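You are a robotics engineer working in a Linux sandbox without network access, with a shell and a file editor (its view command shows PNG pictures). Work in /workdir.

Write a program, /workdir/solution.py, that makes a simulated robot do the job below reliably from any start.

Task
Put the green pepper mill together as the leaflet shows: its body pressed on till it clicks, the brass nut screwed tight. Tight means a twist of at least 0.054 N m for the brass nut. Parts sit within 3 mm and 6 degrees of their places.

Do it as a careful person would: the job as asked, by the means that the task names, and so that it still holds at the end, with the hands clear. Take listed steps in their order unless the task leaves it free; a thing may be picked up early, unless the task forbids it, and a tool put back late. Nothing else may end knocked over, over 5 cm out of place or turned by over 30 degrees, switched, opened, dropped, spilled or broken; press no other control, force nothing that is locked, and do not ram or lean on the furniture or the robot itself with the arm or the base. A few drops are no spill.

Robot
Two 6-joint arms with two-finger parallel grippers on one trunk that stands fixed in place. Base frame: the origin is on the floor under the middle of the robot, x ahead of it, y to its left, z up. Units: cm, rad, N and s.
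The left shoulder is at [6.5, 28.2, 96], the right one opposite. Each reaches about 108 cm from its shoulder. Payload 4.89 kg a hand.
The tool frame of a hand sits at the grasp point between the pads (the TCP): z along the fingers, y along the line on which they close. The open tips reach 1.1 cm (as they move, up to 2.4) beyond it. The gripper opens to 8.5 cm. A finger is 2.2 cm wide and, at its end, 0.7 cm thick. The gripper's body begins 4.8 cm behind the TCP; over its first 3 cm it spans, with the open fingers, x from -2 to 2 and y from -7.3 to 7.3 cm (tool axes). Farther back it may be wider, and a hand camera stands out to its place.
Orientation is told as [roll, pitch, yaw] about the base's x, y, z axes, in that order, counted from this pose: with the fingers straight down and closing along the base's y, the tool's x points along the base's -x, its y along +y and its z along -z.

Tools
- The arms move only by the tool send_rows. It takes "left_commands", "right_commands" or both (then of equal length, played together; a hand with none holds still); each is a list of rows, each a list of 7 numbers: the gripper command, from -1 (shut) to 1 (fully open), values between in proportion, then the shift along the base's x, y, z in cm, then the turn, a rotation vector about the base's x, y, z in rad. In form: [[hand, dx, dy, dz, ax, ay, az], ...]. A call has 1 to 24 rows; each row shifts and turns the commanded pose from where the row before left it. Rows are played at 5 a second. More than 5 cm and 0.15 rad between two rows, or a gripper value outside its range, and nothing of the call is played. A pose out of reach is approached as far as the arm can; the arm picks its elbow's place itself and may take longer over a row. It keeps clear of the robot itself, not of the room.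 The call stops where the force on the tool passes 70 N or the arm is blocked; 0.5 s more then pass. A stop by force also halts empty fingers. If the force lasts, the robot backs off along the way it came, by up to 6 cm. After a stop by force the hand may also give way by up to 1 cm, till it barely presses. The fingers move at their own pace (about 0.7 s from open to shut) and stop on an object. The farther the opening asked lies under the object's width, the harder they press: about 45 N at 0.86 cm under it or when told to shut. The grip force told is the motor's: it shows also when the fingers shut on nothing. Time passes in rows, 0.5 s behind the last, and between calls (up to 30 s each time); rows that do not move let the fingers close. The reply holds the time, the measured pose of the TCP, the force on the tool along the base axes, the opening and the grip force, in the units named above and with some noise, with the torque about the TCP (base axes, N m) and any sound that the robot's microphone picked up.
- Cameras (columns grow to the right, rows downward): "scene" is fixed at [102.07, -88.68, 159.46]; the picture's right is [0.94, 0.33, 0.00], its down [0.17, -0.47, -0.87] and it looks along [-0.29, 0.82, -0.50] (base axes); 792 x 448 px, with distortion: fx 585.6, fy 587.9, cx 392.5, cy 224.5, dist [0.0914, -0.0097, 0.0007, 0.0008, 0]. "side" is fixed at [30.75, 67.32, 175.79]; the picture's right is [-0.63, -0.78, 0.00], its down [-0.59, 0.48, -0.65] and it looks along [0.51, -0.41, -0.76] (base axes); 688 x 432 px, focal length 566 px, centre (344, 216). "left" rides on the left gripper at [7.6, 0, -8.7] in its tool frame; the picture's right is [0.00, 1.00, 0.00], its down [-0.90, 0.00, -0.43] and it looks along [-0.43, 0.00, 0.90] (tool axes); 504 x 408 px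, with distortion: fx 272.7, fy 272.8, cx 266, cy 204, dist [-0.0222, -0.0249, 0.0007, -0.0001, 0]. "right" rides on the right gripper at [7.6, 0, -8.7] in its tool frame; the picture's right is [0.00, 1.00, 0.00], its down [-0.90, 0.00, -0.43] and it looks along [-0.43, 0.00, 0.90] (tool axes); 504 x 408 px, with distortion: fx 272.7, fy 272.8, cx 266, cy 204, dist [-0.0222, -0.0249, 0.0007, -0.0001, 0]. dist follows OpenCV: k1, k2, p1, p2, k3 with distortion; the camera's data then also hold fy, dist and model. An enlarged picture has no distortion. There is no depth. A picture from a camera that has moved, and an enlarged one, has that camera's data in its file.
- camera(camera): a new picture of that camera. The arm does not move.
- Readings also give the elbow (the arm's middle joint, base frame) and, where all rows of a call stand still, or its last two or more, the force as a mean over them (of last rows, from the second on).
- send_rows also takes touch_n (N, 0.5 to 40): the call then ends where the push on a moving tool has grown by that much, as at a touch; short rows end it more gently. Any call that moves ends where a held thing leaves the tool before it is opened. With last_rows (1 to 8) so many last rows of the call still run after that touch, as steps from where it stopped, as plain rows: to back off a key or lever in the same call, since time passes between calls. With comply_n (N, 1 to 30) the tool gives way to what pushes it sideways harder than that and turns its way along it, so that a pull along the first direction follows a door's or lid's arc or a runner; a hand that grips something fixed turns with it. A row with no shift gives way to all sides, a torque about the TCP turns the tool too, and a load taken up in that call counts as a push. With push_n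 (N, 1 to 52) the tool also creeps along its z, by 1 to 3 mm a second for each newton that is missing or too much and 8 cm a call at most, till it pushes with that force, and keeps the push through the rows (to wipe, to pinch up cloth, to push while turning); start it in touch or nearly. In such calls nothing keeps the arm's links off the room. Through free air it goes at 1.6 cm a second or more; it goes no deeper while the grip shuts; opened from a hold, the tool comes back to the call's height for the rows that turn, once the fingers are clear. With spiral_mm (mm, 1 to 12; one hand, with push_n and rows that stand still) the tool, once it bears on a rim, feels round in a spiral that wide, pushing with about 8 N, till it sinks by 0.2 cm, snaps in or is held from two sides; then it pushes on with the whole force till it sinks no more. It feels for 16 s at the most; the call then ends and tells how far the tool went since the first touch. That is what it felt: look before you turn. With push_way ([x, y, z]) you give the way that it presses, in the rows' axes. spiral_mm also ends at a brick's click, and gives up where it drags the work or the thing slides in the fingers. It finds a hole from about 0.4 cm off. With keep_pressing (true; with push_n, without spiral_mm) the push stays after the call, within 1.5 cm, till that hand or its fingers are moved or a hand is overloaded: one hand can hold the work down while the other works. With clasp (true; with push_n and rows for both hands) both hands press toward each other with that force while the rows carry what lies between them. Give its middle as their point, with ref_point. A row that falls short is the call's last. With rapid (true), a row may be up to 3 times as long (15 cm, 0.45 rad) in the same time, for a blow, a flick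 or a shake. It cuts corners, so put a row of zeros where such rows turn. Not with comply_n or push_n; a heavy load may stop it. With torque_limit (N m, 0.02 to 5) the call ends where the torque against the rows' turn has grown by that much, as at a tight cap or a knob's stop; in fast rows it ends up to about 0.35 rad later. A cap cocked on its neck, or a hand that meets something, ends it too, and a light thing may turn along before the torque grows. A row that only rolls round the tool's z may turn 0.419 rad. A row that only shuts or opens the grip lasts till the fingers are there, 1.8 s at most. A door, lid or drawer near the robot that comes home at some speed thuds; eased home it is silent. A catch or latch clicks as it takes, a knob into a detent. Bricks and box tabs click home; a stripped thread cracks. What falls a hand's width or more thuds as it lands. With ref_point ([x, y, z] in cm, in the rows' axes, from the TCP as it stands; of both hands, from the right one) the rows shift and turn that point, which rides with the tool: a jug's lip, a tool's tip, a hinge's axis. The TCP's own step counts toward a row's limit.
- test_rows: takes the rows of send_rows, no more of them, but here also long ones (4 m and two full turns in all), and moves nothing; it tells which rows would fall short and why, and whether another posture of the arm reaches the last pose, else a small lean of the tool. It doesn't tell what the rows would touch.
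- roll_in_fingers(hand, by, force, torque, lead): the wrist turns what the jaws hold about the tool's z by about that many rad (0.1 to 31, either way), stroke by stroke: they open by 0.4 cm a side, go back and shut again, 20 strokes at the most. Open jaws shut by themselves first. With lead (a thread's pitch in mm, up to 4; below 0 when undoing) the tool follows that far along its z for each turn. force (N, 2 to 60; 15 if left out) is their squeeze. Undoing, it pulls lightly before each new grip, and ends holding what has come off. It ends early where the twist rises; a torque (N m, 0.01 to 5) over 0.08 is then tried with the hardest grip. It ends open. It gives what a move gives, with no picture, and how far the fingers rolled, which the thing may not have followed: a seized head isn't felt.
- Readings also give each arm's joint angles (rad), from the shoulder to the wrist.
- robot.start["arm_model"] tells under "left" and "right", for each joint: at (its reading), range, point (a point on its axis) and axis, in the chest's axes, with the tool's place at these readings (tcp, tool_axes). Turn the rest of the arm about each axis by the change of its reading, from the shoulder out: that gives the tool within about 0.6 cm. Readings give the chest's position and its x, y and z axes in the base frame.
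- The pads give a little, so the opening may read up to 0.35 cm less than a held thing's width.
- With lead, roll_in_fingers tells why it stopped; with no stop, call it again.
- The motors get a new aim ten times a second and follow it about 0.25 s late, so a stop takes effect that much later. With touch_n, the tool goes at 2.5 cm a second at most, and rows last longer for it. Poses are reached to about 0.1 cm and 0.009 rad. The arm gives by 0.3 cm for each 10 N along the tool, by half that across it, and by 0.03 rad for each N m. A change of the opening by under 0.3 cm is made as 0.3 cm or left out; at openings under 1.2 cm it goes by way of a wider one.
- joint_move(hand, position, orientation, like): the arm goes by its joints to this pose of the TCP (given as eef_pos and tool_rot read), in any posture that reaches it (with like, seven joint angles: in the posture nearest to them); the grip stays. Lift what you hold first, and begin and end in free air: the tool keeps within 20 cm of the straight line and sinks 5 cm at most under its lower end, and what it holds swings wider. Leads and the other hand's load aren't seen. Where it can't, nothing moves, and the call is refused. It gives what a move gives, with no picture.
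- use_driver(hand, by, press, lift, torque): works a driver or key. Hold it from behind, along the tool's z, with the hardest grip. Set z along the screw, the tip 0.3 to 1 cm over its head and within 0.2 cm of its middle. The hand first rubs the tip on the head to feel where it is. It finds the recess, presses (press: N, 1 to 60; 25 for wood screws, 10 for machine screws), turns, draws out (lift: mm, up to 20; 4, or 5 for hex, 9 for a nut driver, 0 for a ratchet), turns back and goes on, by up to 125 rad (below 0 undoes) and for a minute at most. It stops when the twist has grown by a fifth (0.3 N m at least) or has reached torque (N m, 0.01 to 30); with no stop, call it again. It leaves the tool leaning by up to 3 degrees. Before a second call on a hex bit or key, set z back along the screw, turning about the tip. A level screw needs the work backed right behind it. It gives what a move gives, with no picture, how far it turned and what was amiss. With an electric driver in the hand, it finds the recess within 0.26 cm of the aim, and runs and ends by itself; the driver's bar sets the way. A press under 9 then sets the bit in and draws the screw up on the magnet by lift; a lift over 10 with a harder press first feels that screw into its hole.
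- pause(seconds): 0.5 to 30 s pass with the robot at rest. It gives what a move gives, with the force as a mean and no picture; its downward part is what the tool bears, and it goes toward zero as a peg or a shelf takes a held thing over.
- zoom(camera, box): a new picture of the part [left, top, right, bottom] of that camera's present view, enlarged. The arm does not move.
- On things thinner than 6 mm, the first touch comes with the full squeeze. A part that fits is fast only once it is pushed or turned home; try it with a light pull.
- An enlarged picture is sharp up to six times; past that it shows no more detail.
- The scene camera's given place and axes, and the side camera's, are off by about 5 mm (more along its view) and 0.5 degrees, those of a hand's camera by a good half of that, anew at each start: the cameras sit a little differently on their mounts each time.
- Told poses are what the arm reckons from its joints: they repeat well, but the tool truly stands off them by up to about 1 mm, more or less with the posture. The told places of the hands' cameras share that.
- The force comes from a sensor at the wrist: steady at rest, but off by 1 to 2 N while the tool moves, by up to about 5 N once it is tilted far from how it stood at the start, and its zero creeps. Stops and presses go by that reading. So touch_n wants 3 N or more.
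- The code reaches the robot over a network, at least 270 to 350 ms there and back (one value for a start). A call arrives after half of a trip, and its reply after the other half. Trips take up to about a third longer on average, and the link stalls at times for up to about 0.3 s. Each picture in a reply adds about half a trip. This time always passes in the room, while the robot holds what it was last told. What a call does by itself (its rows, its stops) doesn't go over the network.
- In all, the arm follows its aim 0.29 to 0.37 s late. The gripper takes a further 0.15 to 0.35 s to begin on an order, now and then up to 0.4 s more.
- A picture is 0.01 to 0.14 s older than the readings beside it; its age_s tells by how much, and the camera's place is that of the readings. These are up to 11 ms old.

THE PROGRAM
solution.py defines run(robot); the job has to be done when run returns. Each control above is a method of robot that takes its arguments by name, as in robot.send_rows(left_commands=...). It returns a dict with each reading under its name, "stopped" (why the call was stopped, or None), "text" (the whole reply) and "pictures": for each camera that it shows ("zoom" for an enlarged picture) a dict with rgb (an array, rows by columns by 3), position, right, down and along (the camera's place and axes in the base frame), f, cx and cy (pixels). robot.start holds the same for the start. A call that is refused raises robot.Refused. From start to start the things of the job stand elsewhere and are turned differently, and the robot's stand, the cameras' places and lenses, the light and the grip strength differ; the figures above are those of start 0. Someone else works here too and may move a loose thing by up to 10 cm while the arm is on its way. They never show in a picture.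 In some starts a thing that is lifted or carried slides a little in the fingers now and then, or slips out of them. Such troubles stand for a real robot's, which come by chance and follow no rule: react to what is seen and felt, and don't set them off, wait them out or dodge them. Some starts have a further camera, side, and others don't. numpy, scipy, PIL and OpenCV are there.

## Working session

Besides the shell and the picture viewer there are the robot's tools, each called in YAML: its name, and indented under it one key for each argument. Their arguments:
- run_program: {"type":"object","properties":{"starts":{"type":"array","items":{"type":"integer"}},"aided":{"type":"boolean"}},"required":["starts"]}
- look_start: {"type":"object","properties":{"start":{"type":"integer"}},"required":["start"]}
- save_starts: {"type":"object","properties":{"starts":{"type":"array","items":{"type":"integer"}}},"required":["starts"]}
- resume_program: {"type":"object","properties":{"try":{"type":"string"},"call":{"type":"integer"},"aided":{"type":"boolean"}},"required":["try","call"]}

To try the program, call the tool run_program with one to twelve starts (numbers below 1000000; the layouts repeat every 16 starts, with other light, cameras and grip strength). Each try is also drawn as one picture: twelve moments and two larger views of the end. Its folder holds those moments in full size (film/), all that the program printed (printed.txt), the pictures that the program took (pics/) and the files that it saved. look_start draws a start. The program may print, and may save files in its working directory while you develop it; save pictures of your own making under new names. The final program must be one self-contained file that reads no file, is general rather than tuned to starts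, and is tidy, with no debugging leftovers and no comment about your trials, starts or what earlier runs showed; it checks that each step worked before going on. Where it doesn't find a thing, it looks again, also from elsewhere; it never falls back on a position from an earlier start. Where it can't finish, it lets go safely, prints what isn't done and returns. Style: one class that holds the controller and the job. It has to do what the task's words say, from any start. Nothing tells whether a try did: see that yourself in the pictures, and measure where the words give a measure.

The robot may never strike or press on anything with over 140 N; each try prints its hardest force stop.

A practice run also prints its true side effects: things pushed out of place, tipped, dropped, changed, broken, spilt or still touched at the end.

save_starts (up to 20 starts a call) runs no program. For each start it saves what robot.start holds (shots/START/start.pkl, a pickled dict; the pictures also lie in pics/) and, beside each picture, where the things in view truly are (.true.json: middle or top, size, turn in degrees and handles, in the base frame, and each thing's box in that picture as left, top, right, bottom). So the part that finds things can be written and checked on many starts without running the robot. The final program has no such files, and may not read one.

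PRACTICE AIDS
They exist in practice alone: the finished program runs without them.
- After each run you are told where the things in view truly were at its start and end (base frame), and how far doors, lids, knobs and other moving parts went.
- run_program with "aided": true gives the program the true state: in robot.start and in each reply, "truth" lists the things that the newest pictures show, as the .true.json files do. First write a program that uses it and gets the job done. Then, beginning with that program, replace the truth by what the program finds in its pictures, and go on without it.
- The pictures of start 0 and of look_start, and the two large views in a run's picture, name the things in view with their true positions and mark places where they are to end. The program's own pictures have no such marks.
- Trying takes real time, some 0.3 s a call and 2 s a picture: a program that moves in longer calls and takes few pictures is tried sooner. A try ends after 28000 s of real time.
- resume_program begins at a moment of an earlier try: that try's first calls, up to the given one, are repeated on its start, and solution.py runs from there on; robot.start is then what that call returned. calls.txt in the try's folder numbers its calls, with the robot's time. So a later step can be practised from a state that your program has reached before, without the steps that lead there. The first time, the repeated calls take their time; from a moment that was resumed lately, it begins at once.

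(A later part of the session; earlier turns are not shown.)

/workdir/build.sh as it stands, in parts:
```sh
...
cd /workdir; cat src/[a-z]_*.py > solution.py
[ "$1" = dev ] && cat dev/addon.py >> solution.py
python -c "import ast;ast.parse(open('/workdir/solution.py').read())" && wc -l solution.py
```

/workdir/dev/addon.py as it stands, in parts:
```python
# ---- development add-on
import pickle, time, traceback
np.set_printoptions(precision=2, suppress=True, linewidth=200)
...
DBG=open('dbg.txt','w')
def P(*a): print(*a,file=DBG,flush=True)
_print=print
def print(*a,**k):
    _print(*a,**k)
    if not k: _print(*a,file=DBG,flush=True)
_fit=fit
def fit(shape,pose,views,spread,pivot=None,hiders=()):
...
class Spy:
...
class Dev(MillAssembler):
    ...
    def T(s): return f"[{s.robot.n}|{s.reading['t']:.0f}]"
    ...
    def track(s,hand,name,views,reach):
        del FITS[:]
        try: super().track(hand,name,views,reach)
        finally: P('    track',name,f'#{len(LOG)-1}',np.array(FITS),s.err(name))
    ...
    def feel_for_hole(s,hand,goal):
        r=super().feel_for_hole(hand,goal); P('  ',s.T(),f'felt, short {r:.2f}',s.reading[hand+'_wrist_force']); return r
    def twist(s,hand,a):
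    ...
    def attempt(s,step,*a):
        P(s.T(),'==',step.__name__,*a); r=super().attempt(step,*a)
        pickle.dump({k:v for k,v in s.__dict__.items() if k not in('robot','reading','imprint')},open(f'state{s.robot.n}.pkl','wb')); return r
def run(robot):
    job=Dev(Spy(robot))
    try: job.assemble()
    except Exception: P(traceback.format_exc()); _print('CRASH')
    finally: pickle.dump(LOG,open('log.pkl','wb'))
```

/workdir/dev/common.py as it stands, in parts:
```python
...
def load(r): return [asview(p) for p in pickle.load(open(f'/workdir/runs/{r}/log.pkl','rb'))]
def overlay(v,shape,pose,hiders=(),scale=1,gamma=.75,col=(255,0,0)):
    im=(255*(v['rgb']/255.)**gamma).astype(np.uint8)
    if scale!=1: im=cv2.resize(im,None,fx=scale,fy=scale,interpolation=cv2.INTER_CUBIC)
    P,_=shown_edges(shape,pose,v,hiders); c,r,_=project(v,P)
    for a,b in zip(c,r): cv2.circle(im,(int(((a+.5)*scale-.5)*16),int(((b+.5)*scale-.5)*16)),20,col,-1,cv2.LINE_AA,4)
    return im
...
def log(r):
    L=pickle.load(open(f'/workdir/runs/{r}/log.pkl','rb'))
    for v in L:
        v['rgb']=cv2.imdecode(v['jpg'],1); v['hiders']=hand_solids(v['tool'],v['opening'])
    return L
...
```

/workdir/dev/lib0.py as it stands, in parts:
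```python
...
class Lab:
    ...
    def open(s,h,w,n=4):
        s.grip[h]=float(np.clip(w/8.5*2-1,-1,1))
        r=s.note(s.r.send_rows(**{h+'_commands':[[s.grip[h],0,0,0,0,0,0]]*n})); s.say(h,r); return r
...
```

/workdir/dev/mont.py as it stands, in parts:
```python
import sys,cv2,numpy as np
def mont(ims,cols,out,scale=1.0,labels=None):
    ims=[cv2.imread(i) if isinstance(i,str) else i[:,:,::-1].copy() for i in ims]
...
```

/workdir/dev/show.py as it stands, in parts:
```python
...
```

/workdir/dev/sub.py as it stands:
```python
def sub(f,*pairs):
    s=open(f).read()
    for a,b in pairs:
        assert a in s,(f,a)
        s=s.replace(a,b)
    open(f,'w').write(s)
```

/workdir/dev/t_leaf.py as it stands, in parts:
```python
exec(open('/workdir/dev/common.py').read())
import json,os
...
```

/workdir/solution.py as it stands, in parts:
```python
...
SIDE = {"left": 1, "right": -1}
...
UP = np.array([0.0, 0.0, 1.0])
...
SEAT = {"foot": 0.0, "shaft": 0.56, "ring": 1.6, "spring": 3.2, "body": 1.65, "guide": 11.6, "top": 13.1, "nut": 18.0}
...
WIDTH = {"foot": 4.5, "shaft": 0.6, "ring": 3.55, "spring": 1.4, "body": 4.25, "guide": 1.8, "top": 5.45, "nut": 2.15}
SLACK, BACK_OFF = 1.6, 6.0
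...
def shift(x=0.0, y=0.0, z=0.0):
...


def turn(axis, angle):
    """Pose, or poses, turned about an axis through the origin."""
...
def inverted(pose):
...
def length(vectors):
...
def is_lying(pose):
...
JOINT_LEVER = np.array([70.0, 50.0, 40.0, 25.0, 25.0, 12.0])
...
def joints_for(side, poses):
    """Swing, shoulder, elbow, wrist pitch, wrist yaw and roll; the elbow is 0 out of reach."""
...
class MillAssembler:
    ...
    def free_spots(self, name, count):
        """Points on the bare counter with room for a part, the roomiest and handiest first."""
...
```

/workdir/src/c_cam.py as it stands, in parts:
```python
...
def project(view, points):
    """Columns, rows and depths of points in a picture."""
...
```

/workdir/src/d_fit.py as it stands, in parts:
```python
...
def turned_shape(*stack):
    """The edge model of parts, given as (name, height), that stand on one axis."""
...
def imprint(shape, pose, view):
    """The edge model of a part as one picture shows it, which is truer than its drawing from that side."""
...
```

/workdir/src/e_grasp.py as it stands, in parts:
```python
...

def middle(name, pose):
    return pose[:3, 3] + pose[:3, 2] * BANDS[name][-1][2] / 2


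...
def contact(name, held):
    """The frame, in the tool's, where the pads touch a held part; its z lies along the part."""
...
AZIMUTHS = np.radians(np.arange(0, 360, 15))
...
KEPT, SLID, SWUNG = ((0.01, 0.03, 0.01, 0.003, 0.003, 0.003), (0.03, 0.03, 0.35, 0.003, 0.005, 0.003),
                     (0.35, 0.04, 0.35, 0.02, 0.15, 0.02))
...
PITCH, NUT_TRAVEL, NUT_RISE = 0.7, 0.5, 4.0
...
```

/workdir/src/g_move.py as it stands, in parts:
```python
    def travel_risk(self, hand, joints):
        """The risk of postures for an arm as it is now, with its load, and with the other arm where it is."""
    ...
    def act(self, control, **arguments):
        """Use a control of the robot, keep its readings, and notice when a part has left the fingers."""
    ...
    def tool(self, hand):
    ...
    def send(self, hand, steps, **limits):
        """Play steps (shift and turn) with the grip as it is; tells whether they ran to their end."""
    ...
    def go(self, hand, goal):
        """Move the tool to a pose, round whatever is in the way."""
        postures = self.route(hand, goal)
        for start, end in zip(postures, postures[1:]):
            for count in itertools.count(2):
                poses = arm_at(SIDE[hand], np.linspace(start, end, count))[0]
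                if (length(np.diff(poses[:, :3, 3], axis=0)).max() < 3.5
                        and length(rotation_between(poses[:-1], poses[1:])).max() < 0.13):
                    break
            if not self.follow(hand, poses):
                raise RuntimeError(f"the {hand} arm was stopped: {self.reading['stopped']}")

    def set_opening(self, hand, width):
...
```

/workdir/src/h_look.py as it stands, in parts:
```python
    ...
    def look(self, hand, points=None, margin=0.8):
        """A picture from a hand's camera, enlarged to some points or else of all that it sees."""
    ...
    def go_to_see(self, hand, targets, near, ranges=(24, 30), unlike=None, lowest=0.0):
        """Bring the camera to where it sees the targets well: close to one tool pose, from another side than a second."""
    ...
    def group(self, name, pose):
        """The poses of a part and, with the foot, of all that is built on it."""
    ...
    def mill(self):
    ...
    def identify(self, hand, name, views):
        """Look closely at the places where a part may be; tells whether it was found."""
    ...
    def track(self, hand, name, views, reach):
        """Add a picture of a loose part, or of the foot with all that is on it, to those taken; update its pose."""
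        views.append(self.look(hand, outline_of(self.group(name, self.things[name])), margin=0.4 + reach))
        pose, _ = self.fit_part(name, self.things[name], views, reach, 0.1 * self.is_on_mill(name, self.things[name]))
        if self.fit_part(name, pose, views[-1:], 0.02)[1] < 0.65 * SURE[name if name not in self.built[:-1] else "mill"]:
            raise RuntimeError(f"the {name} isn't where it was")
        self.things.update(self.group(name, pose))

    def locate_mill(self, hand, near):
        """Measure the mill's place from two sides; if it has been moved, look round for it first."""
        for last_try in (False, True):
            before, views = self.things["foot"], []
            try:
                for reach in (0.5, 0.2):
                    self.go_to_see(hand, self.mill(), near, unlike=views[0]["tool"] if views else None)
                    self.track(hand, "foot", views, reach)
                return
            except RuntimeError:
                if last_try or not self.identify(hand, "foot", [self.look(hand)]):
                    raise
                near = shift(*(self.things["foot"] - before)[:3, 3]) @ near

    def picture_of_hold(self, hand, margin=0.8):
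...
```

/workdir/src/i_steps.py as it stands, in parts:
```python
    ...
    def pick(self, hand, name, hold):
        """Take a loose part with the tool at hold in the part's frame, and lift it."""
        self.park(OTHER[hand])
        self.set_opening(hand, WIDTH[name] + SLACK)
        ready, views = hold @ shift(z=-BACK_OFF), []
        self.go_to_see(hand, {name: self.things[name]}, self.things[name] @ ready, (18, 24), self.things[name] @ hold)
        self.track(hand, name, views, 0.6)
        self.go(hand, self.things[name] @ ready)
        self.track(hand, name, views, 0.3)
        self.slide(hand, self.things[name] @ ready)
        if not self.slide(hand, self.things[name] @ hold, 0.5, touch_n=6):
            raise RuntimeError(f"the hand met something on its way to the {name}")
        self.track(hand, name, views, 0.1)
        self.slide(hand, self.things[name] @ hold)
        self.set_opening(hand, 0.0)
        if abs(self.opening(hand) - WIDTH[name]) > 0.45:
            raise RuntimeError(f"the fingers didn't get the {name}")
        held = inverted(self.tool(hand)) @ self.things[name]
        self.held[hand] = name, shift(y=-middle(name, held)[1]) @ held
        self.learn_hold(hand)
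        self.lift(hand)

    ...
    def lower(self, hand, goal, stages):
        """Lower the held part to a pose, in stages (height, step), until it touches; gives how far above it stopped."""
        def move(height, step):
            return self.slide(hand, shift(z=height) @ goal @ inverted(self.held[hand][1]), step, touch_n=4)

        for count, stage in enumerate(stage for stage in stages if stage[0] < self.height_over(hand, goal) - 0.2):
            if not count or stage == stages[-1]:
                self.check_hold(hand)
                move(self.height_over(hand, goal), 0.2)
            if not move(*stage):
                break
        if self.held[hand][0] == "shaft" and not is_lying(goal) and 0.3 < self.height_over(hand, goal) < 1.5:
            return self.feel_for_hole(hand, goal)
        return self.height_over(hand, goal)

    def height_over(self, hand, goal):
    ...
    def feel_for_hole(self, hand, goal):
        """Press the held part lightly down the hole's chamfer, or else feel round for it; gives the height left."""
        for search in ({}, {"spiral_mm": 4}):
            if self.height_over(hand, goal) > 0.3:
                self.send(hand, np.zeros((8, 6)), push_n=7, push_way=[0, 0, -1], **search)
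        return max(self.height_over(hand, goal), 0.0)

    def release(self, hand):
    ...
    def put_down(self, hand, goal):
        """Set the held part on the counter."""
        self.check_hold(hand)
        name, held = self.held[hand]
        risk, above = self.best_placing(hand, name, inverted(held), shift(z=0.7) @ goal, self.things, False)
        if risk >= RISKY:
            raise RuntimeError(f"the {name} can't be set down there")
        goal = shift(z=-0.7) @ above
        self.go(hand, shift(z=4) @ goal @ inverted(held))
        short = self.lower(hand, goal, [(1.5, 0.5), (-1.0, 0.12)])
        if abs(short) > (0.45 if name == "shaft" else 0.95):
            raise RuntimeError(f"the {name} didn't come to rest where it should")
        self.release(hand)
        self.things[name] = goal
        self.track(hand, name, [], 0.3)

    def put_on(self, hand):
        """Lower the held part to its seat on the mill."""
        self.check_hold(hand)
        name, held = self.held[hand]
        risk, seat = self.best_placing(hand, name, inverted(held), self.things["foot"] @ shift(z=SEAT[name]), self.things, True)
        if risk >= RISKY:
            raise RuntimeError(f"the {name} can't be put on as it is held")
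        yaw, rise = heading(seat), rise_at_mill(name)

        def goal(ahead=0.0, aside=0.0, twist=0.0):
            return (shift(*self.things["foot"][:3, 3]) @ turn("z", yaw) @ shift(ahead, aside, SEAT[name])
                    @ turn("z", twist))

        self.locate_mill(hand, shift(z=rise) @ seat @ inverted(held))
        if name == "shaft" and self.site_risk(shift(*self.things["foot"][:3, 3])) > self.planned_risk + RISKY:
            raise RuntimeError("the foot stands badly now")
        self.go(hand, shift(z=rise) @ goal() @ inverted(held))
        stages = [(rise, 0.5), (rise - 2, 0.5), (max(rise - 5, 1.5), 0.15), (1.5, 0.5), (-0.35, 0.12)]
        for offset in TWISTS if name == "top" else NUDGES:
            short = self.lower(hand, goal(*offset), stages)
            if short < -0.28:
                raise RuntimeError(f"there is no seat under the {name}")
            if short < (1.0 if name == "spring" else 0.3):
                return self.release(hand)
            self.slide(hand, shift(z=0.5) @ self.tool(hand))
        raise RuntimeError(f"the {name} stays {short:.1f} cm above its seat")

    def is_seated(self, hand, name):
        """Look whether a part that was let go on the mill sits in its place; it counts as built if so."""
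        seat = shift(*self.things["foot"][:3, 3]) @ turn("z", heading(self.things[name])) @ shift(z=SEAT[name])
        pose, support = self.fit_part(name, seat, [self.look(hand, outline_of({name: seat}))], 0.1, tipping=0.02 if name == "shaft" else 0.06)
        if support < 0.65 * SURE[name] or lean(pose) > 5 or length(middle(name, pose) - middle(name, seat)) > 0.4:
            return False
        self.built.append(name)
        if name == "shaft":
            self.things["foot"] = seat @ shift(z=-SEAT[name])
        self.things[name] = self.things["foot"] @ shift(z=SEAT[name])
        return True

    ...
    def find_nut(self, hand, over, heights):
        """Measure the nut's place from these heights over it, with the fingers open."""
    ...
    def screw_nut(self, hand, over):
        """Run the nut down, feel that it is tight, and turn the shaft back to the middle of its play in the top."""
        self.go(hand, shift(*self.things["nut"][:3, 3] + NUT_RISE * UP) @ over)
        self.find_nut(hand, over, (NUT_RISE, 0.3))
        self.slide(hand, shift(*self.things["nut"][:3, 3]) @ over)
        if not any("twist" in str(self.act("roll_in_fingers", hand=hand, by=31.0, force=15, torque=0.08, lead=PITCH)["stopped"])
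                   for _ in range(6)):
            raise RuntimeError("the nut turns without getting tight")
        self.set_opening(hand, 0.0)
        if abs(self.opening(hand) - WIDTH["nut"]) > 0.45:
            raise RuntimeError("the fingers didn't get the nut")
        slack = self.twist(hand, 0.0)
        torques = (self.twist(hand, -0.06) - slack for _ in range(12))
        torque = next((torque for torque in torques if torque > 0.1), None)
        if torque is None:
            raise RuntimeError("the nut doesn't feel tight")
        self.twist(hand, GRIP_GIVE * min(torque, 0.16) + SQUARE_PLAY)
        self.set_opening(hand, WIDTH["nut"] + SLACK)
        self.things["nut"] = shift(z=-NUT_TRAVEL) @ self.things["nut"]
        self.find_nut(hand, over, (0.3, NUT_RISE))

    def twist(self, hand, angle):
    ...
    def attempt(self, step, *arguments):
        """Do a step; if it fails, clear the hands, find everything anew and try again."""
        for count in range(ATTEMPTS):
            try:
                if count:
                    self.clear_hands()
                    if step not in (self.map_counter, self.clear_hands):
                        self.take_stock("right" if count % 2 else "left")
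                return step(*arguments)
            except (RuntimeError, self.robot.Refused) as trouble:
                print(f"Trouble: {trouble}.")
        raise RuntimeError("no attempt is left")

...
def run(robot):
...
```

View /workdir/pics/a.png

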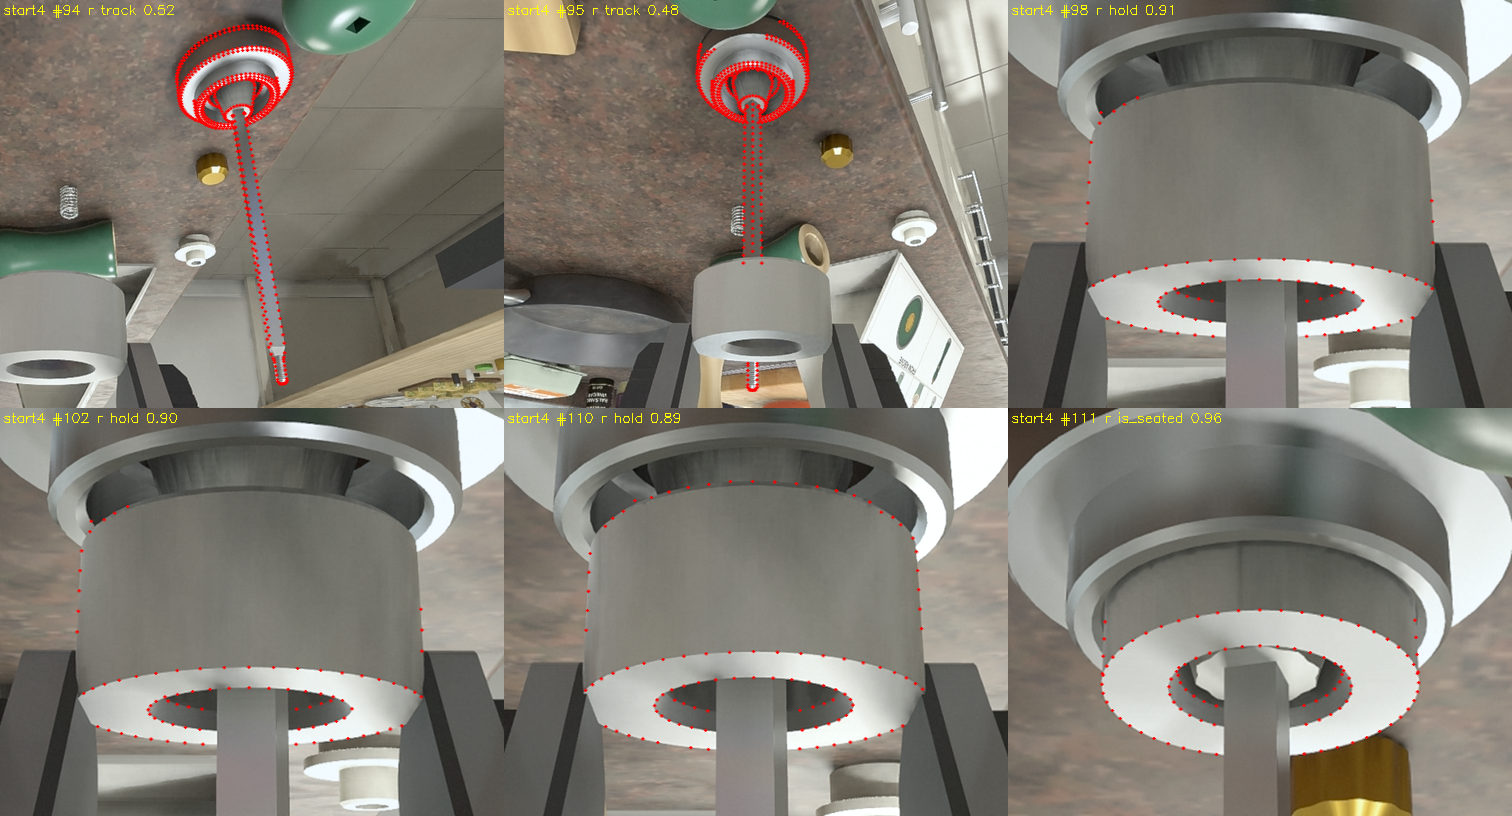

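```bash
cd /workdir && cat > /tmp/e.py <<'E'
import sys,re; sys.path.insert(0,'/workdir/dev')
from sub import sub
sub('src/e_grasp.py',("def middle(name, pose):",'''def require(condition, trouble):
    if not condition:
        raise RuntimeError(trouble)


def middle(name, pose):'''))
sub('src/h_look.py',
('''        for last_try in (False, True):
            before, views = self.things["foot"], []
            try:
                for reach in (0.5, 0.2):
                    self.go_to_see(hand, self.mill(), near, unlike=views[0]["tool"] if views else None)
                    self.track(hand, "foot", views, reach)
                return
            except RuntimeError:
                if last_try or not self.identify(hand, "foot", [self.look(hand)]):
                    raise
                near = shift(*(self.things["foot"] - before)[:3, 3]) @ near
''','''        for last_try in (False, True):
            before, views = self.things["foot"], []
            for reach in (0.5, 0.2):
                self.go_to_see(hand, self.mill(), near, unlike=views[0]["tool"] if views else None)
                if not self.track(hand, "foot", views, reach):
                    break
            else:
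                return
            require(not last_try and self.identify(hand, "foot", [self.look(hand)]), "the mill isn't where it was")
            near = shift(*(self.things["foot"] - before)[:3, 3]) @ near
'''),
('''to those taken; update its pose."""''','''to those taken; tells whether it is there."""'''),
('''            raise RuntimeError(f"the {name} isn't where it was")
        self.things.update(self.group(name, pose))
''','''            return False
        self.things.update(self.group(name, pose))
        return True
'''))
sub('src/i_steps.py',
('''        self.track(hand, name, views, 0.6)
''','''        require(self.track(hand, name, views, 0.6), gone)
'''),
('''        self.track(hand, name, views, 0.3)
''','''        require(self.track(hand, name, views, 0.3), gone)
'''),
('''        self.track(hand, name, views, 0.1)
''','''        require(self.track(hand, name, views, 0.1), gone)
'''),
('''ready, views = hold @ shift(z=-BACK_OFF), []''','''ready, views, gone = hold @ shift(z=-BACK_OFF), [], f"the {name} isn't where it was"'''),
('''        self.track(hand, name, [], 0.3)
''','''        require(self.track(hand, name, [], 0.3), f"the {name} didn't stay where it was put")
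'''),
('''        if self.held[hand][0] == "shaft" and not is_lying(goal) and 0.3 < self.height_over(hand, goal) < 1.5:
            return self.feel_for_hole(hand, goal)
''',''),
('''        for search in ({}, {"spiral_mm": 4}):
            if self.height_over(hand, goal) > 0.3:
                self.send(hand, np.zeros((8, 6)), push_n=7, push_way=[0, 0, -1], **search)
        return max(self.height_over(hand, goal), 0.0)
''','''        for search in ({}, {"spiral_mm": 4 if self.held[hand][0] == "shaft" else 2}):
            if 0.3 < self.height_over(hand, goal) < 1.5:
                self.send(hand, np.zeros((8, 6)), push_n=7, push_way=[0, 0, -1], **search)
        return max(self.height_over(hand, goal), 0.0)
'''),
('''        if abs(short) > (0.45''','''        if name == "shaft" and short > 0 and not is_lying(goal):
            short = self.feel_for_hole(hand, goal)
        if abs(short) > (0.45'''),
('''            if short < -0.28:
''','''            if name in ("shaft", "ring", "body", "guide") and short > 0:
                short = self.feel_for_hole(hand, goal())
            if short < -0.28:
'''),
('''        self.things["nut"] = shift(z=-NUT_TRAVEL) @ self.things["nut"]
        self.find_nut(hand, over, (0.3, NUT_RISE))
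''','''        before = self.things["nut"][2, 3]
        self.things["nut"] = shift(z=-NUT_TRAVEL) @ self.things["nut"]
        self.find_nut(hand, over, (0.3, NUT_RISE))
        require(self.things["nut"][2, 3] < max(before, self.things["foot"][2, 3] + SEAT["nut"] + 0.1) - NUT_TRAVEL / 2,
                "the nut hasn't come down")
'''),
("            except (RuntimeError, self.robot.Refused) as trouble:\n                print","            except Exception as trouble:\n                print"),
)
# if not X: raise  ->  require
for f in ('src/g_move.py','src/h_look.py','src/i_steps.py'):
    s=open(f).read()
    s=re.sub(r'\n( +)if not ([^\n]+):\n +raise RuntimeError\(([^\n]+)\)\n',lambda m:f'\n{m[1]}require({m[2]}, {m[3]})\n' if 'was stopped' not in m[3] else m[0],s)
    open(f,'w').write(s)
s=open('dev/addon.py').read()
s=s.replace("try: super().track(hand,name,views,reach)","try: return super().track(hand,name,views,reach)")
s=s.replace("r=super().feel_for_hole(hand,goal); P(","n=s.robot.n; r=super().feel_for_hole(hand,goal); n==s.robot.n or P(")
s=s.replace("""    _print(*a,**k)
""","""    _print(*a,**k)
    if sys.exc_info()[0] not in (None,RuntimeError): _print(traceback.format_exc()[-900:],file=DBG,flush=True); _print('BUG')
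""").replace("import pickle, time, traceback","import pickle, time, traceback, sys, base64\nOPT={}\n#OPT")
s=s.replace("""        P(s.T(),'==',step.__name__,*a);""","""        s.steps=getattr(s,'steps',0)+1
        if s.steps<=OPT.get('skip',0): return
        if s.steps>OPT.get('last',99): raise KeyboardInterrupt
        P(s.T(),'==',step.__name__,*a);""")
s=s.replace("""    job=Dev(Spy(robot))
""","""    spy=Spy(robot)
    if 'state' in OPT:
        state,pics=pickle.loads(base64.b64decode(OPT['state'])); spy.start=dict(robot.start,pictures={h:dict(p,rgb=np.zeros((408,504,3))) for h,p in pics.items()})
    job=Dev(spy)
    if 'state' in OPT: job.__dict__.update(state); job.steps=0; spy.n=OPT['n']
""").replace("    except Exception: P(traceback","    except KeyboardInterrupt: pass\n    except Exception: P(traceback")
s=s.replace("""    def is_seated(s""","""    def put_on(s,hand):
        name=s.held[hand][0]; drop=OPT.get('drop',{}).pop(name,None)
        if drop:
            spot=s.free_spots(name,1)[0]; held=s.held[hand][1]; best=None
            for az in AZIMUTHS:
              for az2 in AZIMUTHS[::2]:
                pose=turn('z',az)@turn('y',np.radians(drop[0]))@turn('z',az2); pose=shift(*spot+drop[1]*UP-middle(name,pose))@pose
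                t=pose@inverted(held); j=joints_for(SIDE[hand],t[None]); c=s.travel_risk(hand,j)[0]+.003*length((j[0]-joints_for(SIDE[hand],s.tool(hand)))*JOINT_LEVER)
                if best is None or c<best[0]: best=(c,t)
            s.go(hand,best[1]); del s.held[hand]; s.things.pop(name); s.set_opening(hand,WIDTH[name]+2.5); s.act('pause',seconds=2)
            raise RuntimeError('TEST DROP')
        return super().put_on(hand)
    def locate_mill(s,hand,near):
        super().locate_mill(hand,near); o=OPT.get('offset',{}).get(s.held.get(hand,[0])[0])
        if o is not None: s.things['foot']=shift(*o)@s.things['foot']
    def is_seated(s""",1)
open('dev/addon.py','w').write(s)
open('dev/opt.py','w').write('''# opt.py "dict(...)" [RUN N]: dev build with options, resuming from runs/RUN/stateN.pkl
import sys,subprocess,pickle,base64,glob,json,numpy as np
subprocess.run(['/workdir/build.sh','dev']); o=eval(sys.argv[1])
if len(sys.argv)>2:
    r,n=sys.argv[2],int(sys.argv[3]); S=pickle.load(open(f'/workdir/runs/{r}/state{n}.pkl','rb'))
    ns=sorted(int(f.split('state')[1][:-4]) for f in glob.glob(f'/workdir/runs/{r}/state*.pkl'))
    pics={h:json.load(open(f'/workdir/runs/{r}/pics/000_{h}.json')) for h in('left','right')}
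    o.update(skip=S.pop('steps',ns.index(n)+1),n=n,state=base64.b64encode(pickle.dumps((S,pics))).decode())
    if 'more' in o: o['last']=o['skip']+o['more']
s=open('/workdir/solution.py').read(); open('/workdir/solution.py','w').write(s.replace('#OPT','OPT='+repr(o)))
''')
E
python /tmp/e.py; grep -n "require(" src/[g-i]*.py | cut -c1-175 | head -40; ls runs/027_start4/pics | head -5; cat runs/027_start4/pics/000_left.json; python dev/opt.py "dict(more=1,offset={'ring':(0.1,0.1,0)})" 027_start4 170
```

```text
src/h_look.py:228:            require(not last_try and self.identify(hand, "foot", [self.look(hand)]), "the mill isn't where it was")
src/i_steps.py:10:        require(self.track(hand, name, views, 0.6), gone)
src/i_steps.py:12:        require(self.track(hand, name, views, 0.3), gone)
src/i_steps.py:14:        require(self.slide(hand, self.things[name] @ hold, 0.5, touch_n=6), f"the hand met something on its way to the {name}")
src/i_steps.py:15:        require(self.track(hand, name, views, 0.1), gone)
src/i_steps.py:78:        require(self.track(hand, name, [], 0.3), f"the {name} didn't stay where it was put")
src/i_steps.py:166:            require(moves_left, f"the {name} can't be brought to the mill")
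src/i_steps.py:178:        require(self.is_seated(hand, name), f"the {name} doesn't sit right")
src/i_steps.py:184:        require(hand, "no hand can press the body")
src/i_steps.py:195:        require(clicked, "the body didn't click")
src/i_steps.py:205:        require(hand, "the two hands can't both reach the mill")
src/i_steps.py:212:        require(self.slide(holder, hold, 0.5, touch_n=6), "the hand met something on its way to the top")
src/i_steps.py:250:        require(self.things["nut"][2, 3] < max(before, self.things["foot"][2, 3] + SEAT["nut"] + 0.1) - NUT_TRAVEL / 2,
000_left.json
000_left.png
000_right.json
000_right.png
000_scene.json
{"position": [42.76, 24.48, 126.72], "right": [0.0018, 1.0, 0.0008], "down": [0.9026, -0.002, 0.4304], "along": [0.4304, -0.0001, -0.9026], "f": 272.7, "cx": 266.0, "cy": 204.0, "fy": 272.8, "dist": [-0.0222, -0.0249, 0.0007, -0.0001, 0], "model": "radial", "age_s": 0.083}1769 solution.py
```

resume_program:
  try: "027_start4"
  call: 170
  aided: true

```text
start 4: the program ran to its end; ended at 344 s after 32 calls; force stops 0; side effects: none; picture: runs/028_start4/film.png
truly, at the start (base frame, cm): mill foot middle [82.7, 0.9, 91.3], turned 141.0 degrees; mill shaft middle [82.0, -15.8, 99.7], turned -126.0 degrees; grinding ring middle [80.2, -7.2, 90.9], turned 165.0 degrees; mill spring middle [83.5, 8.2, 91.2], turned -85.0 degrees; shaft guide middle [70.9, 17.3, 91.3], turned 174.0 degrees; green mill top middle [72.0, -12.0, 92.2], turned -112.0 degrees; green mill body middle [84.6, 15.1, 92.7], turned -169.0 degrees; brass nut middle [73.1, 4.2, 90.8], turned -156.0 degrees; shaft rack middle [82.0, -15.8, 90.9], turned -126.0 degrees; dish cloth middle [81.7, -33.2, 90.1], its own corners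 [[69.6, -20.8, 90.3], [69.1, -44.4, 90.1], [93.0, -45.1, 90.1], [93.5, -21.4, 90.1]], 100% lying open; leaflet middle [83.0, 44.0, 103.3], turned -90.0 degrees
truly, at the end (base frame, cm): mill foot middle [74.6, -4.9, 91.3], turned 103.0 degrees; mill shaft middle [74.7, -4.9, 99.6], turned -165.0 degrees; grinding ring middle [74.7, -4.9, 92.5], turned 135.0 degrees; mill spring middle [83.5, 8.2, 91.2], turned -85.0 degrees; shaft guide middle [70.9, 17.3, 91.3], turned 174.0 degrees; green mill top middle [72.0, -12.0, 92.2], turned -112.0 degrees; green mill body middle [84.6, 15.1, 92.7], turned -169.0 degrees; brass nut middle [73.1, 4.2, 90.8], turned -156.0 degrees; shaft rack middle [81.9, -15.8, 90.9], turned -126.0 degrees; dish cloth middle [81.7, -33.2, 90.1], its own corners [[69.6, -20.8, 90.3], [69.1, -44.4, 90.1], [93.0, -45.1, 90.1], [93.5, -21.4, 90.1]], 100% lying open; oven glove middle [105.1, -33.9, 91.4], turned -85.0 degrees
```

```bash
cd /workdir && cat runs/028_start4/dbg.txt | sed 's/  */ /g' | cut -c1-130 | tail -12; python dev/opt.py "dict(more=3,drop={'ring':(90,5),'spring':(90,4),'body':(170,8)})" 027_start4 170
```

```text
 track ring #0 [0.88 0.88] err[ 0.21 -0.09 -0. ] lean 0/0
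 track ring #1 [0.79 0.88] err[ 0.15 -0.03 -0.12] lean 0/0
 track ring #2 [0.79 0.87] err[ 0.15 -0.04 -0.1 ] lean 0/0
 opening 3.48 32.4
 hold #4 [0.9 0.9 0.89] [-0. 0. 0.] 0.0 err[ 0.13 -0.05 -0.14] lean 0/0
 track foot #5 [0.51 0.51] err[ 0.19 -0.15 -0.06] lean 0/0
 track foot #6 [0.48 0.48] err[ 0.19 -0.15 -0.06] lean 0/0
 hold #7 [0.83 0.83 0.83] [ 0. -0. 0.] 0.0 err[ 0.13 -0.04 -0.15] lean 0/0
 hold #8 [0.89 0.89 0.89] [ 0. -0. 0.] 0.0 err[ 0.16 -0.06 -0.11] lean 0/0
 [198|337] lowered, short 0.72 [0.5, -1.0, 1.5] [74.89 -4.95 91.54]
 [199|340] felt, short 0.00 [-0.2, -1.6, 2.7]
 [202|343] seated ring True #9 [0.94] err[ 0.19 -0.05 -0.06] lean 0/0
1769 solution.py
```

resume_program:
  try: "027_start4"
  call: 170
  aided: true

```text
start 4: the program ran to its end; ended at 1057 s after 444 calls; force stops 0; side effects: none; picture: runs/029_start4/film.png
truly, at the start (base frame, cm): mill foot middle [82.7, 0.9, 91.3], turned 141.0 degrees; mill shaft middle [82.0, -15.8, 99.7], turned -126.0 degrees; grinding ring middle [80.2, -7.2, 90.9], turned 165.0 degrees; mill spring middle [83.5, 8.2, 91.2], turned -85.0 degrees; shaft guide middle [70.9, 17.3, 91.3], turned 174.0 degrees; green mill top middle [72.0, -12.0, 92.2], turned -112.0 degrees; green mill body middle [84.6, 15.1, 92.7], turned -169.0 degrees; brass nut middle [73.1, 4.2, 90.8], turned -156.0 degrees; shaft rack middle [82.0, -15.8, 90.9], turned -126.0 degrees; dish cloth middle [81.7, -33.2, 90.1], its own corners [[69.6, -20.8, 90.3], [69.1, -44.4, 90.1], [93.0, -45.1, 90.1], [93.5, -21.4, 90.1]], 100% lying open; leaflet middle [83.0, 44.0, 103.3], turned -90.0 degrees
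truly, at the end (base frame, cm): mill foot middle [74.6, -4.9, 91.3], turned 103.0 degrees; mill shaft middle [74.6, -5.0, 99.6], turned -165.0 degrees; grinding ring middle [72.3, 19.4, 91.7], turned 85.0 degrees; mill spring middle [73.8, 7.2, 90.7], turned 123.0 degrees; shaft guide middle [69.4, 17.8, 91.3], turned -164.0 degrees; green mill top middle [87.4, -4.9, 92.2], turned -129.0 degrees; green mill body middle [84.6, 15.1, 92.7], turned -169.0 degrees; brass nut middle [82.3, 4.0, 90.8], turned 114.0 degrees
truly, parts that move: kitchen scale tare button slides from 0 (shut) to 2 (open) mm: -0 at the start, -0 to -0 on the way, -0 at the end; kettle switch turns from 0 (shut) to 14 (open) degrees: 0 at the start, 0 to 0 on the way, 0 at the end; salt mill head turns from 0 (shut) to 360 (open) degrees: 0 at the start, 0 to 0 on the way, 0 at the end; salt mill nut turns from 0 (shut) to 180 (open) degrees: 0 at the start, 0 to 0 on the way, 0 at the end
Trouble: TEST DROP.
Trouble: the ring can't be brought to the mill.
Trouble: the top slipped out of the fingers.
Trouble: the ring can't be brought to the mill.
Trouble: the spring slipped out of the fingers.
Trouble: the spring isn't where it was.
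Trouble: the spring isn't where it was.
Trouble: the spring isn't where it was.
Trouble: the spring isn't where it was.
Not done: put on the spring, put on the body, press the body home, put on the guide, put on the top, put on the nut, tighten the nut.
```

```bash
cd /workdir && cat runs/029_start4/dbg.txt | grep -v "identify \(shaft\|body\|top\|foot\|guide\|nut\) True" | grep -v "  hold \|opening\|track \(top\|guide\|nut\)" | sed 's/  */ /g; s/\[ /[/g' | cut -c1-120 | sed -n '1,90p'
```

```text
[170|285] == add ring
[170|285] pick ring right tilt 42 world 42 [80.76 -8.01 93.5 ]
 track ring #0 [0.88 0.88] err[0.21 -0.12 -0.05] lean 0/0
 track ring #1 [0.87 0.91] err[0.2 -0.13 -0.05] lean 0/0
 track ring #2 [0.84 0.89] err[0.19 -0.11 -0.08] lean 0/0
Trouble: TEST DROP.
[209|362] identify ring True #14+1 [0.54 0.47 0.39] err[1.92 -24.47 0.65] lean 1/150
[211|362] identify spring True #16+1 [0.71 0.71] err[0.31 -0.1 -0.11] lean 0/0
 track foot #17 [0.53 0.53] err[0.21 -0.14 -0.03] lean 0/0
 track foot #18 [0.5 0.55] err[0.23 -0.16 -0.08] lean 0/0
 [216|368] seated ring False #19 [0.15] err[1.92 -24.47 0.65] lean 1/150
[216|368] pick top right tilt 20 world 20 [72.18 -12.13 93.47]
 [237|407] lowered, short 0.01 [-0.2, -0.2, 1.4] [87.5 -5. 90. ]
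[240|411] pick nut left tilt 20 world 20 [73.17 4.13 93.25]
 [261|452] lowered, short -0.01 [-0.6, 0.9, 1.0] [73.75 10.25 90. ]
[264|455] pick top right tilt 20 world 20 [87.59 -4.93 93.46]
 [284|492] lowered, short 0.05 [-0.4, -0.6, 1.8] [87.5 -5. 90. ]
Trouble: the ring can't be brought to the mill.
[306|526] identify ring True #53+1 [0.49 0.43 0.38] err[1.84 -24.04 0.64] lean 1/150
[308|526] identify spring True #55+1 [0.66 0.65] err[0.04 0.03 -0.14] lean 0/0
 track foot #56 [0.48 0.48] err[-0.07 0.03 0.06] lean 0/0
 track foot #57 [0.46 0.47] err[-0. -0.02 -0.04] lean 0/0
 [313|535] seated ring False #58 [0.33] err[1.84 -24.04 0.64] lean 1/150
[313|535] pick top right tilt 20 world 20 [87.28 -4.88 93.45]
 stopped send_rows stopped in row 3 (right hand): the held thing left the tool; the commanded pose is now the measured o
Trouble: the top slipped out of the fingers.
[349|606] identify ring True #72+1 [0.55 0.44 0.42] err[1.94 -24.47 0.62] lean 2/150
[351|606] identify spring True #74+1 [0.72 0.72] err[0.33 -0.08 -0.18] lean 0/0
 track foot #75 [0.53 0.53] err[0.18 -0.14 -0.05] lean 0/0
 track foot #76 [0.5 0.5] err[0.19 -0.13 -0.04] lean 0/0
 [356|613] seated ring False #77 [0.31] err[1.94 -24.47 0.62] lean 2/150
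[356|613] pick top right tilt 20 world 20 [87.17 -4.83 93.49]
 [376|648] lowered, short 0.06 [-0.1, -0.3, 2.3] [87.5 -5. 90. ]
[379|651] pick top right tilt 20 world 20 [87.5 -5.01 93.44]
 [398|683] lowered, short 0.05 [0.0, -0.7, 2.9] [87.5 -5. 90. ]
[401|687] pick top right tilt 20 world 20 [87.48 -5. 93.43]
 [420|717] lowered, short 0.06 [0.0, -0.4, 1.9] [87.5 -5. 90. ]
Trouble: the ring can't be brought to the mill.
[442|751] identify ring False #111+1 [0.4 0.38 0.34] err[1.94 -24.47 0.62] lean 2/150
[444|751] identify spring True #113+1 [0.61 0.61] err[0.03 0.05 -0.16] lean 0/0
[456|776] identify ring True #119+1 [0.47 0.47 0.46] err[2.12 -24.52 0.67] lean 0/150
 track foot #120 [0.48 0.49] err[0.15 -0.15 -0.02] lean 0/0
 track foot #121 [0.53 0.6 ] err[0.21 -0.16 -0.09] lean 0/0
 [461|782] seated ring True #122 [0.47] err[2.51 -24.46 0.71] lean 0/150
[461|782] == add spring
[461|782] pick spring right tilt 42 world 42 [82.81 7.84 93.11]
 track spring #123 [0.75 0.76] err[0.28 -0.07 -0.27] lean 0/0
 track spring #124 [0.65 0.69] err[0.29 -0.06 -0.28] lean 0/0
 track spring #125 [0.58 0.57] err[0.26 -0.06 -0.23] lean 0/0
 stopped send_rows stopped in row 20 (right hand): the held thing left the tool; the commanded pose is now the measured 
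Trouble: the spring slipped out of the fingers.
[501|853] identify spring True #137+2 [0.61 0.61 0.61] err[0.08 -0.12 0. ] lean 90/90
[501|853] pick nut left tilt 20 world 20 [73.98 10.04 93.15]
 [523|897] lowered, short 0.04 [1.3, 1.1, 0.5] [82.25 4. 90. ]
[526|901] pick spring left tilt 90 world 0 [74.34 7.39 92.75]
 track spring #147 [0.37 0.38] err[0.08 -0.12 0. ] lean 90/90
Trouble: the spring isn't where it was.
[553|943] identify spring True #158+4 [0.58 0.58 0.58] err[-0.15 0.08 -0.05] lean 90/90
[553|943] pick spring left tilt 90 world 0 [73.19 6.98 92.69]
 track spring #162 [0.24 0.23] err[-0.15 0.08 -0.05] lean 90/90
Trouble: the spring isn't where it was.
[580|992] identify spring True #173+3 [0.63 0.63 0.59] err[0.09 -0.14 -0.02] lean 90/90
[580|992] pick spring right tilt 90 world 0 [74.35 7.36 92.72]
 track spring #176 [0.4 0.35] err[0.09 -0.14 -0.02] lean 90/90
Trouble: the spring isn't where it was.
[608|1038] identify spring True #187+4 [0.61 0.61 0.6 ] err[-0.17 0.07 -0.05] lean 90/90
[608|1038] pick spring left tilt 90 world 0 [73.17 6.97 92.69]
 track spring #191 [0.3 0.32] err[-0.17 0.07 -0.05] lean 90/90
Trouble: the spring isn't where it was.
Not done: put on the spring, put on the body, press the body home, put on the guide, put on the top, put on the nut, tig
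[611|1047] == clear_hands
```

```bash
cd /workdir && python dev/show.py 029_start4 138 147 162 176 027_start4 115 116 119 120; grep -h "seated" runs/02[678]*/dbg.txt | awk '{a[$3]=a[$3] " " $6} END{for(k in a) print k,a[k]}' | tr -d '[]'
```

```text
guide  0.75 0.79 0.67 0.78 0.73 0.79 0.83 0.76
nut  0.76 0.74 0.79 0.77 0.74 0.77 0.75 0.78
shaft  0.68 0.6 0.54 0.57 0.55 0.59 0.72 0.57 0.62 0.45 0.58
body  0.7 0.71 0.73 0.68 0.71 0.81 0.8 0.7 0.76
ring  0.92 0.89 0.93 0.95 0.94 0.93 0.96 0.95 0.87 0.96 0.93 0.94
top  0.65 0.65 0.79 0.81 0.79 0.73 0.69 0.86
spring  0.77 0.83 0.78 0.73 0.85 0.71 0.82 0.8 0.73 0.84
```

View /workdir/pics/a.png

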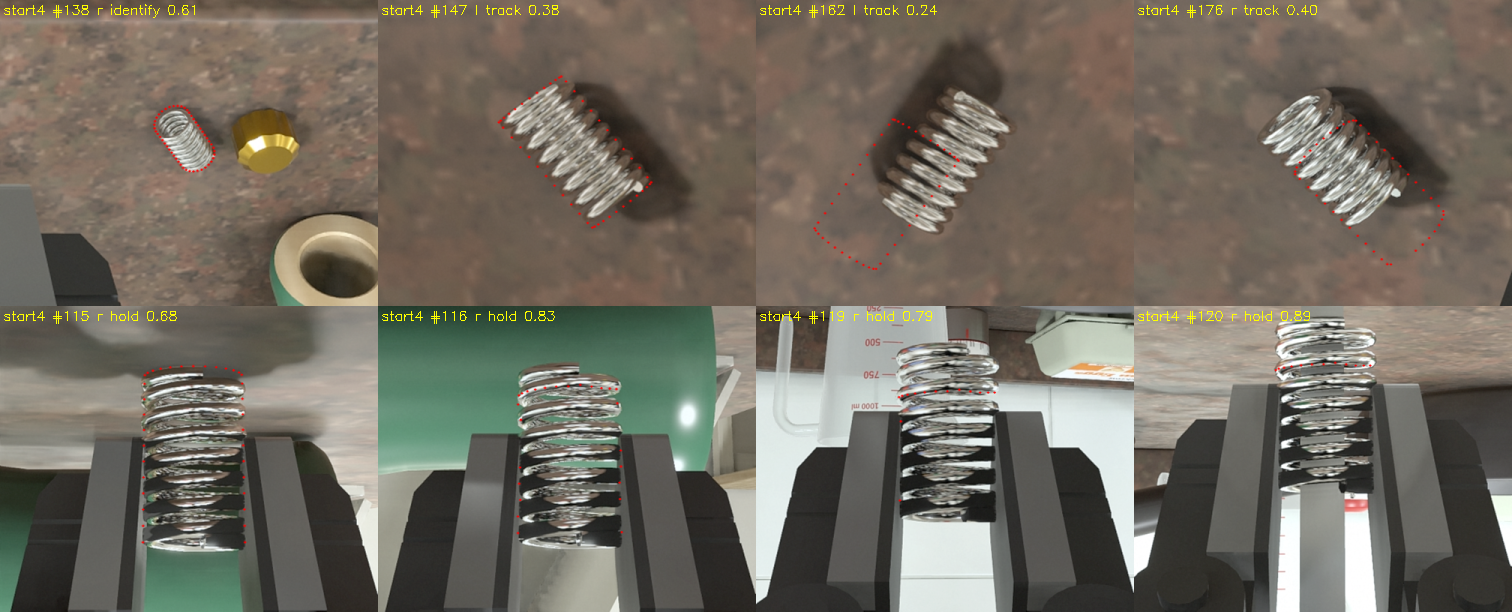

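```bash
cd /workdir && cat > /tmp/t.py <<'E'
exec(open('/workdir/dev/common.py').read())
def closed(v,pose,gap=.4):
    size=2*int(gap/2*v['f']/length(middle('spring',pose)-v['pose'][:3,3]))+1
    w={k:x for k,x in v.items() if k!='slopes'}
    w['rgb']=cv2.morphologyEx(v['rgb'],cv2.MORPH_CLOSE,cv2.getStructuringElement(cv2.MORPH_ELLIPSE,(size,size))); return w
sh=turned_shape(('spring',0.))
ims=[];lab=[]
for r in ['029_start4']+[f'027_start{s}' for s in (1,4,5,6,7,8)]:
    L=log(r); row=[]; imp=None
    for k,v in enumerate(L):
        if v['tag']=='track' and 'spring' in v['things'] and 'spring' not in v['built']:
            p=v['things']['spring']; c,rr,_=project(v,middle('spring',p))
            if abs(c-252)>110 or abs(rr-204)>110 or v['held']: continue
            w=closed(v,p); pv=shift(*middle('spring',p))@turn('z',np.arctan2(p[1,2],p[0,2])); sp=(.6,.6,.1,0,0,.12*is_lying(p))
            a,s=fit(sh,p,[v],sp,pv); b,s2=fit(sh,p,[w],sp,pv)
            row.append(f"{s:.2f}/{s2:.2f} d{length(middle('spring',a)-middle('spring',p)):.2f}/{length(middle('spring',b)-middle('spring',p)):.2f}")
            if r=='029_start4' and k>124: ims.append(overlay(w,sh,b)); lab.append(f'{k} {s2:.2f}')
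        if v['tag']=='hold' and any(n=='spring' for n,_ in v['held'].values()):
            n,held=v['held'][v['hand']]
            if imp is None or L[k-1]['tag']=='track' and not L[k-1]['held']:
                h0=held; w=closed(v,v['tool']@h0); imp=imprint(sh,v['tool']@h0,w); row.append('L')
            w=closed(v,v['tool']@h0)
            F=[fit(imp,v['tool']@h0,[w],s,v['tool']@contact(n,h0)) for s in (KEPT,SLID,SWUNG)]
            row.append('H'+'/'.join(f'{s:.2f}' for _,s in F))
            if r=='027_start4': ims.append(overlay(w,imp,F[2][0])); lab.append(f'{k}')
    print(r,*row,sep='  ')
mont(ims[:12],4,'/workdir/pics/a.png',.7,lab)
E
python /tmp/t.py
```

```text
029_start4  0.57/0.65 d0.14/0.14  0.75/0.69 d0.30/0.27  0.78/0.65 d0.87/0.72  0.66/0.58 d1.25/0.73  L  H0.22/0.68/0.82  0.37/0.39 d0.17/0.08  0.24/0.32 d1.10/0.11  0.40/0.45 d1.01/0.08  0.30/0.39 d1.01/0.45
027_start1  0.78/0.72 d0.34/0.56  0.70/0.65 d0.71/0.36  0.66/0.63 d1.20/0.43  L  H0.85/nan/nan  H0.71/0.69/0.68  Hnan/nan/nan  Hnan/nan/nan
027_start4  0.80/0.71 d0.25/0.18  0.68/0.67 d0.58/0.68  0.65/0.60 d1.00/0.56  L  H0.79/nan/nan  H0.63/nan/0.67  Hnan/nan/nan  Hnan/nan/nan
027_start5  0.76/0.60 d0.31/0.30  0.81/0.84 d0.30/0.25  0.79/0.75 d0.30/0.29  L  H0.12/0.83/nan  H0.17/nan/nan  H0.08/nan/0.79  H0.12/nan/nan  0.81/0.81 d0.19/0.22  0.72/0.74 d0.18/0.30  0.71/0.60 d0.42/0.46  0.61/0.62 d1.19/0.40  L  H0.20/0.85/0.76  H0.21/0.83/0.86  H0.15/0.50/0.53  H0.27/0.61/0.70
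027_start6  0.71/0.67 d0.18/0.39  0.71/0.59 d0.39/0.16  0.65/0.57 d1.28/0.49  L  Hnan/nan/nan  Hnan/nan/nan  Hnan/nan/nan  Hnan/nan/nan  Hnan/nan/nan  Hnan/nan/nan  Hnan/nan/nan
027_start7  0.73/0.66 d0.13/0.16  0.72/0.59 d1.09/0.06  0.62/0.48 d1.53/0.96  L  Hnan/nan/nan  Hnan/nan/nan  Hnan/nan/nan  Hnan/nan/nan  Hnan/nan/nan  Hnan/nan/nan
027_start8  0.69/0.70 d0.20/0.25  0.73/0.60 d0.52/0.55  0.62/0.54 d1.27/0.72  L  H0.28/0.74/0.83  H0.30/0.71/0.79  H0.27/0.66/0.68  H0.32/0.52/0.61
```

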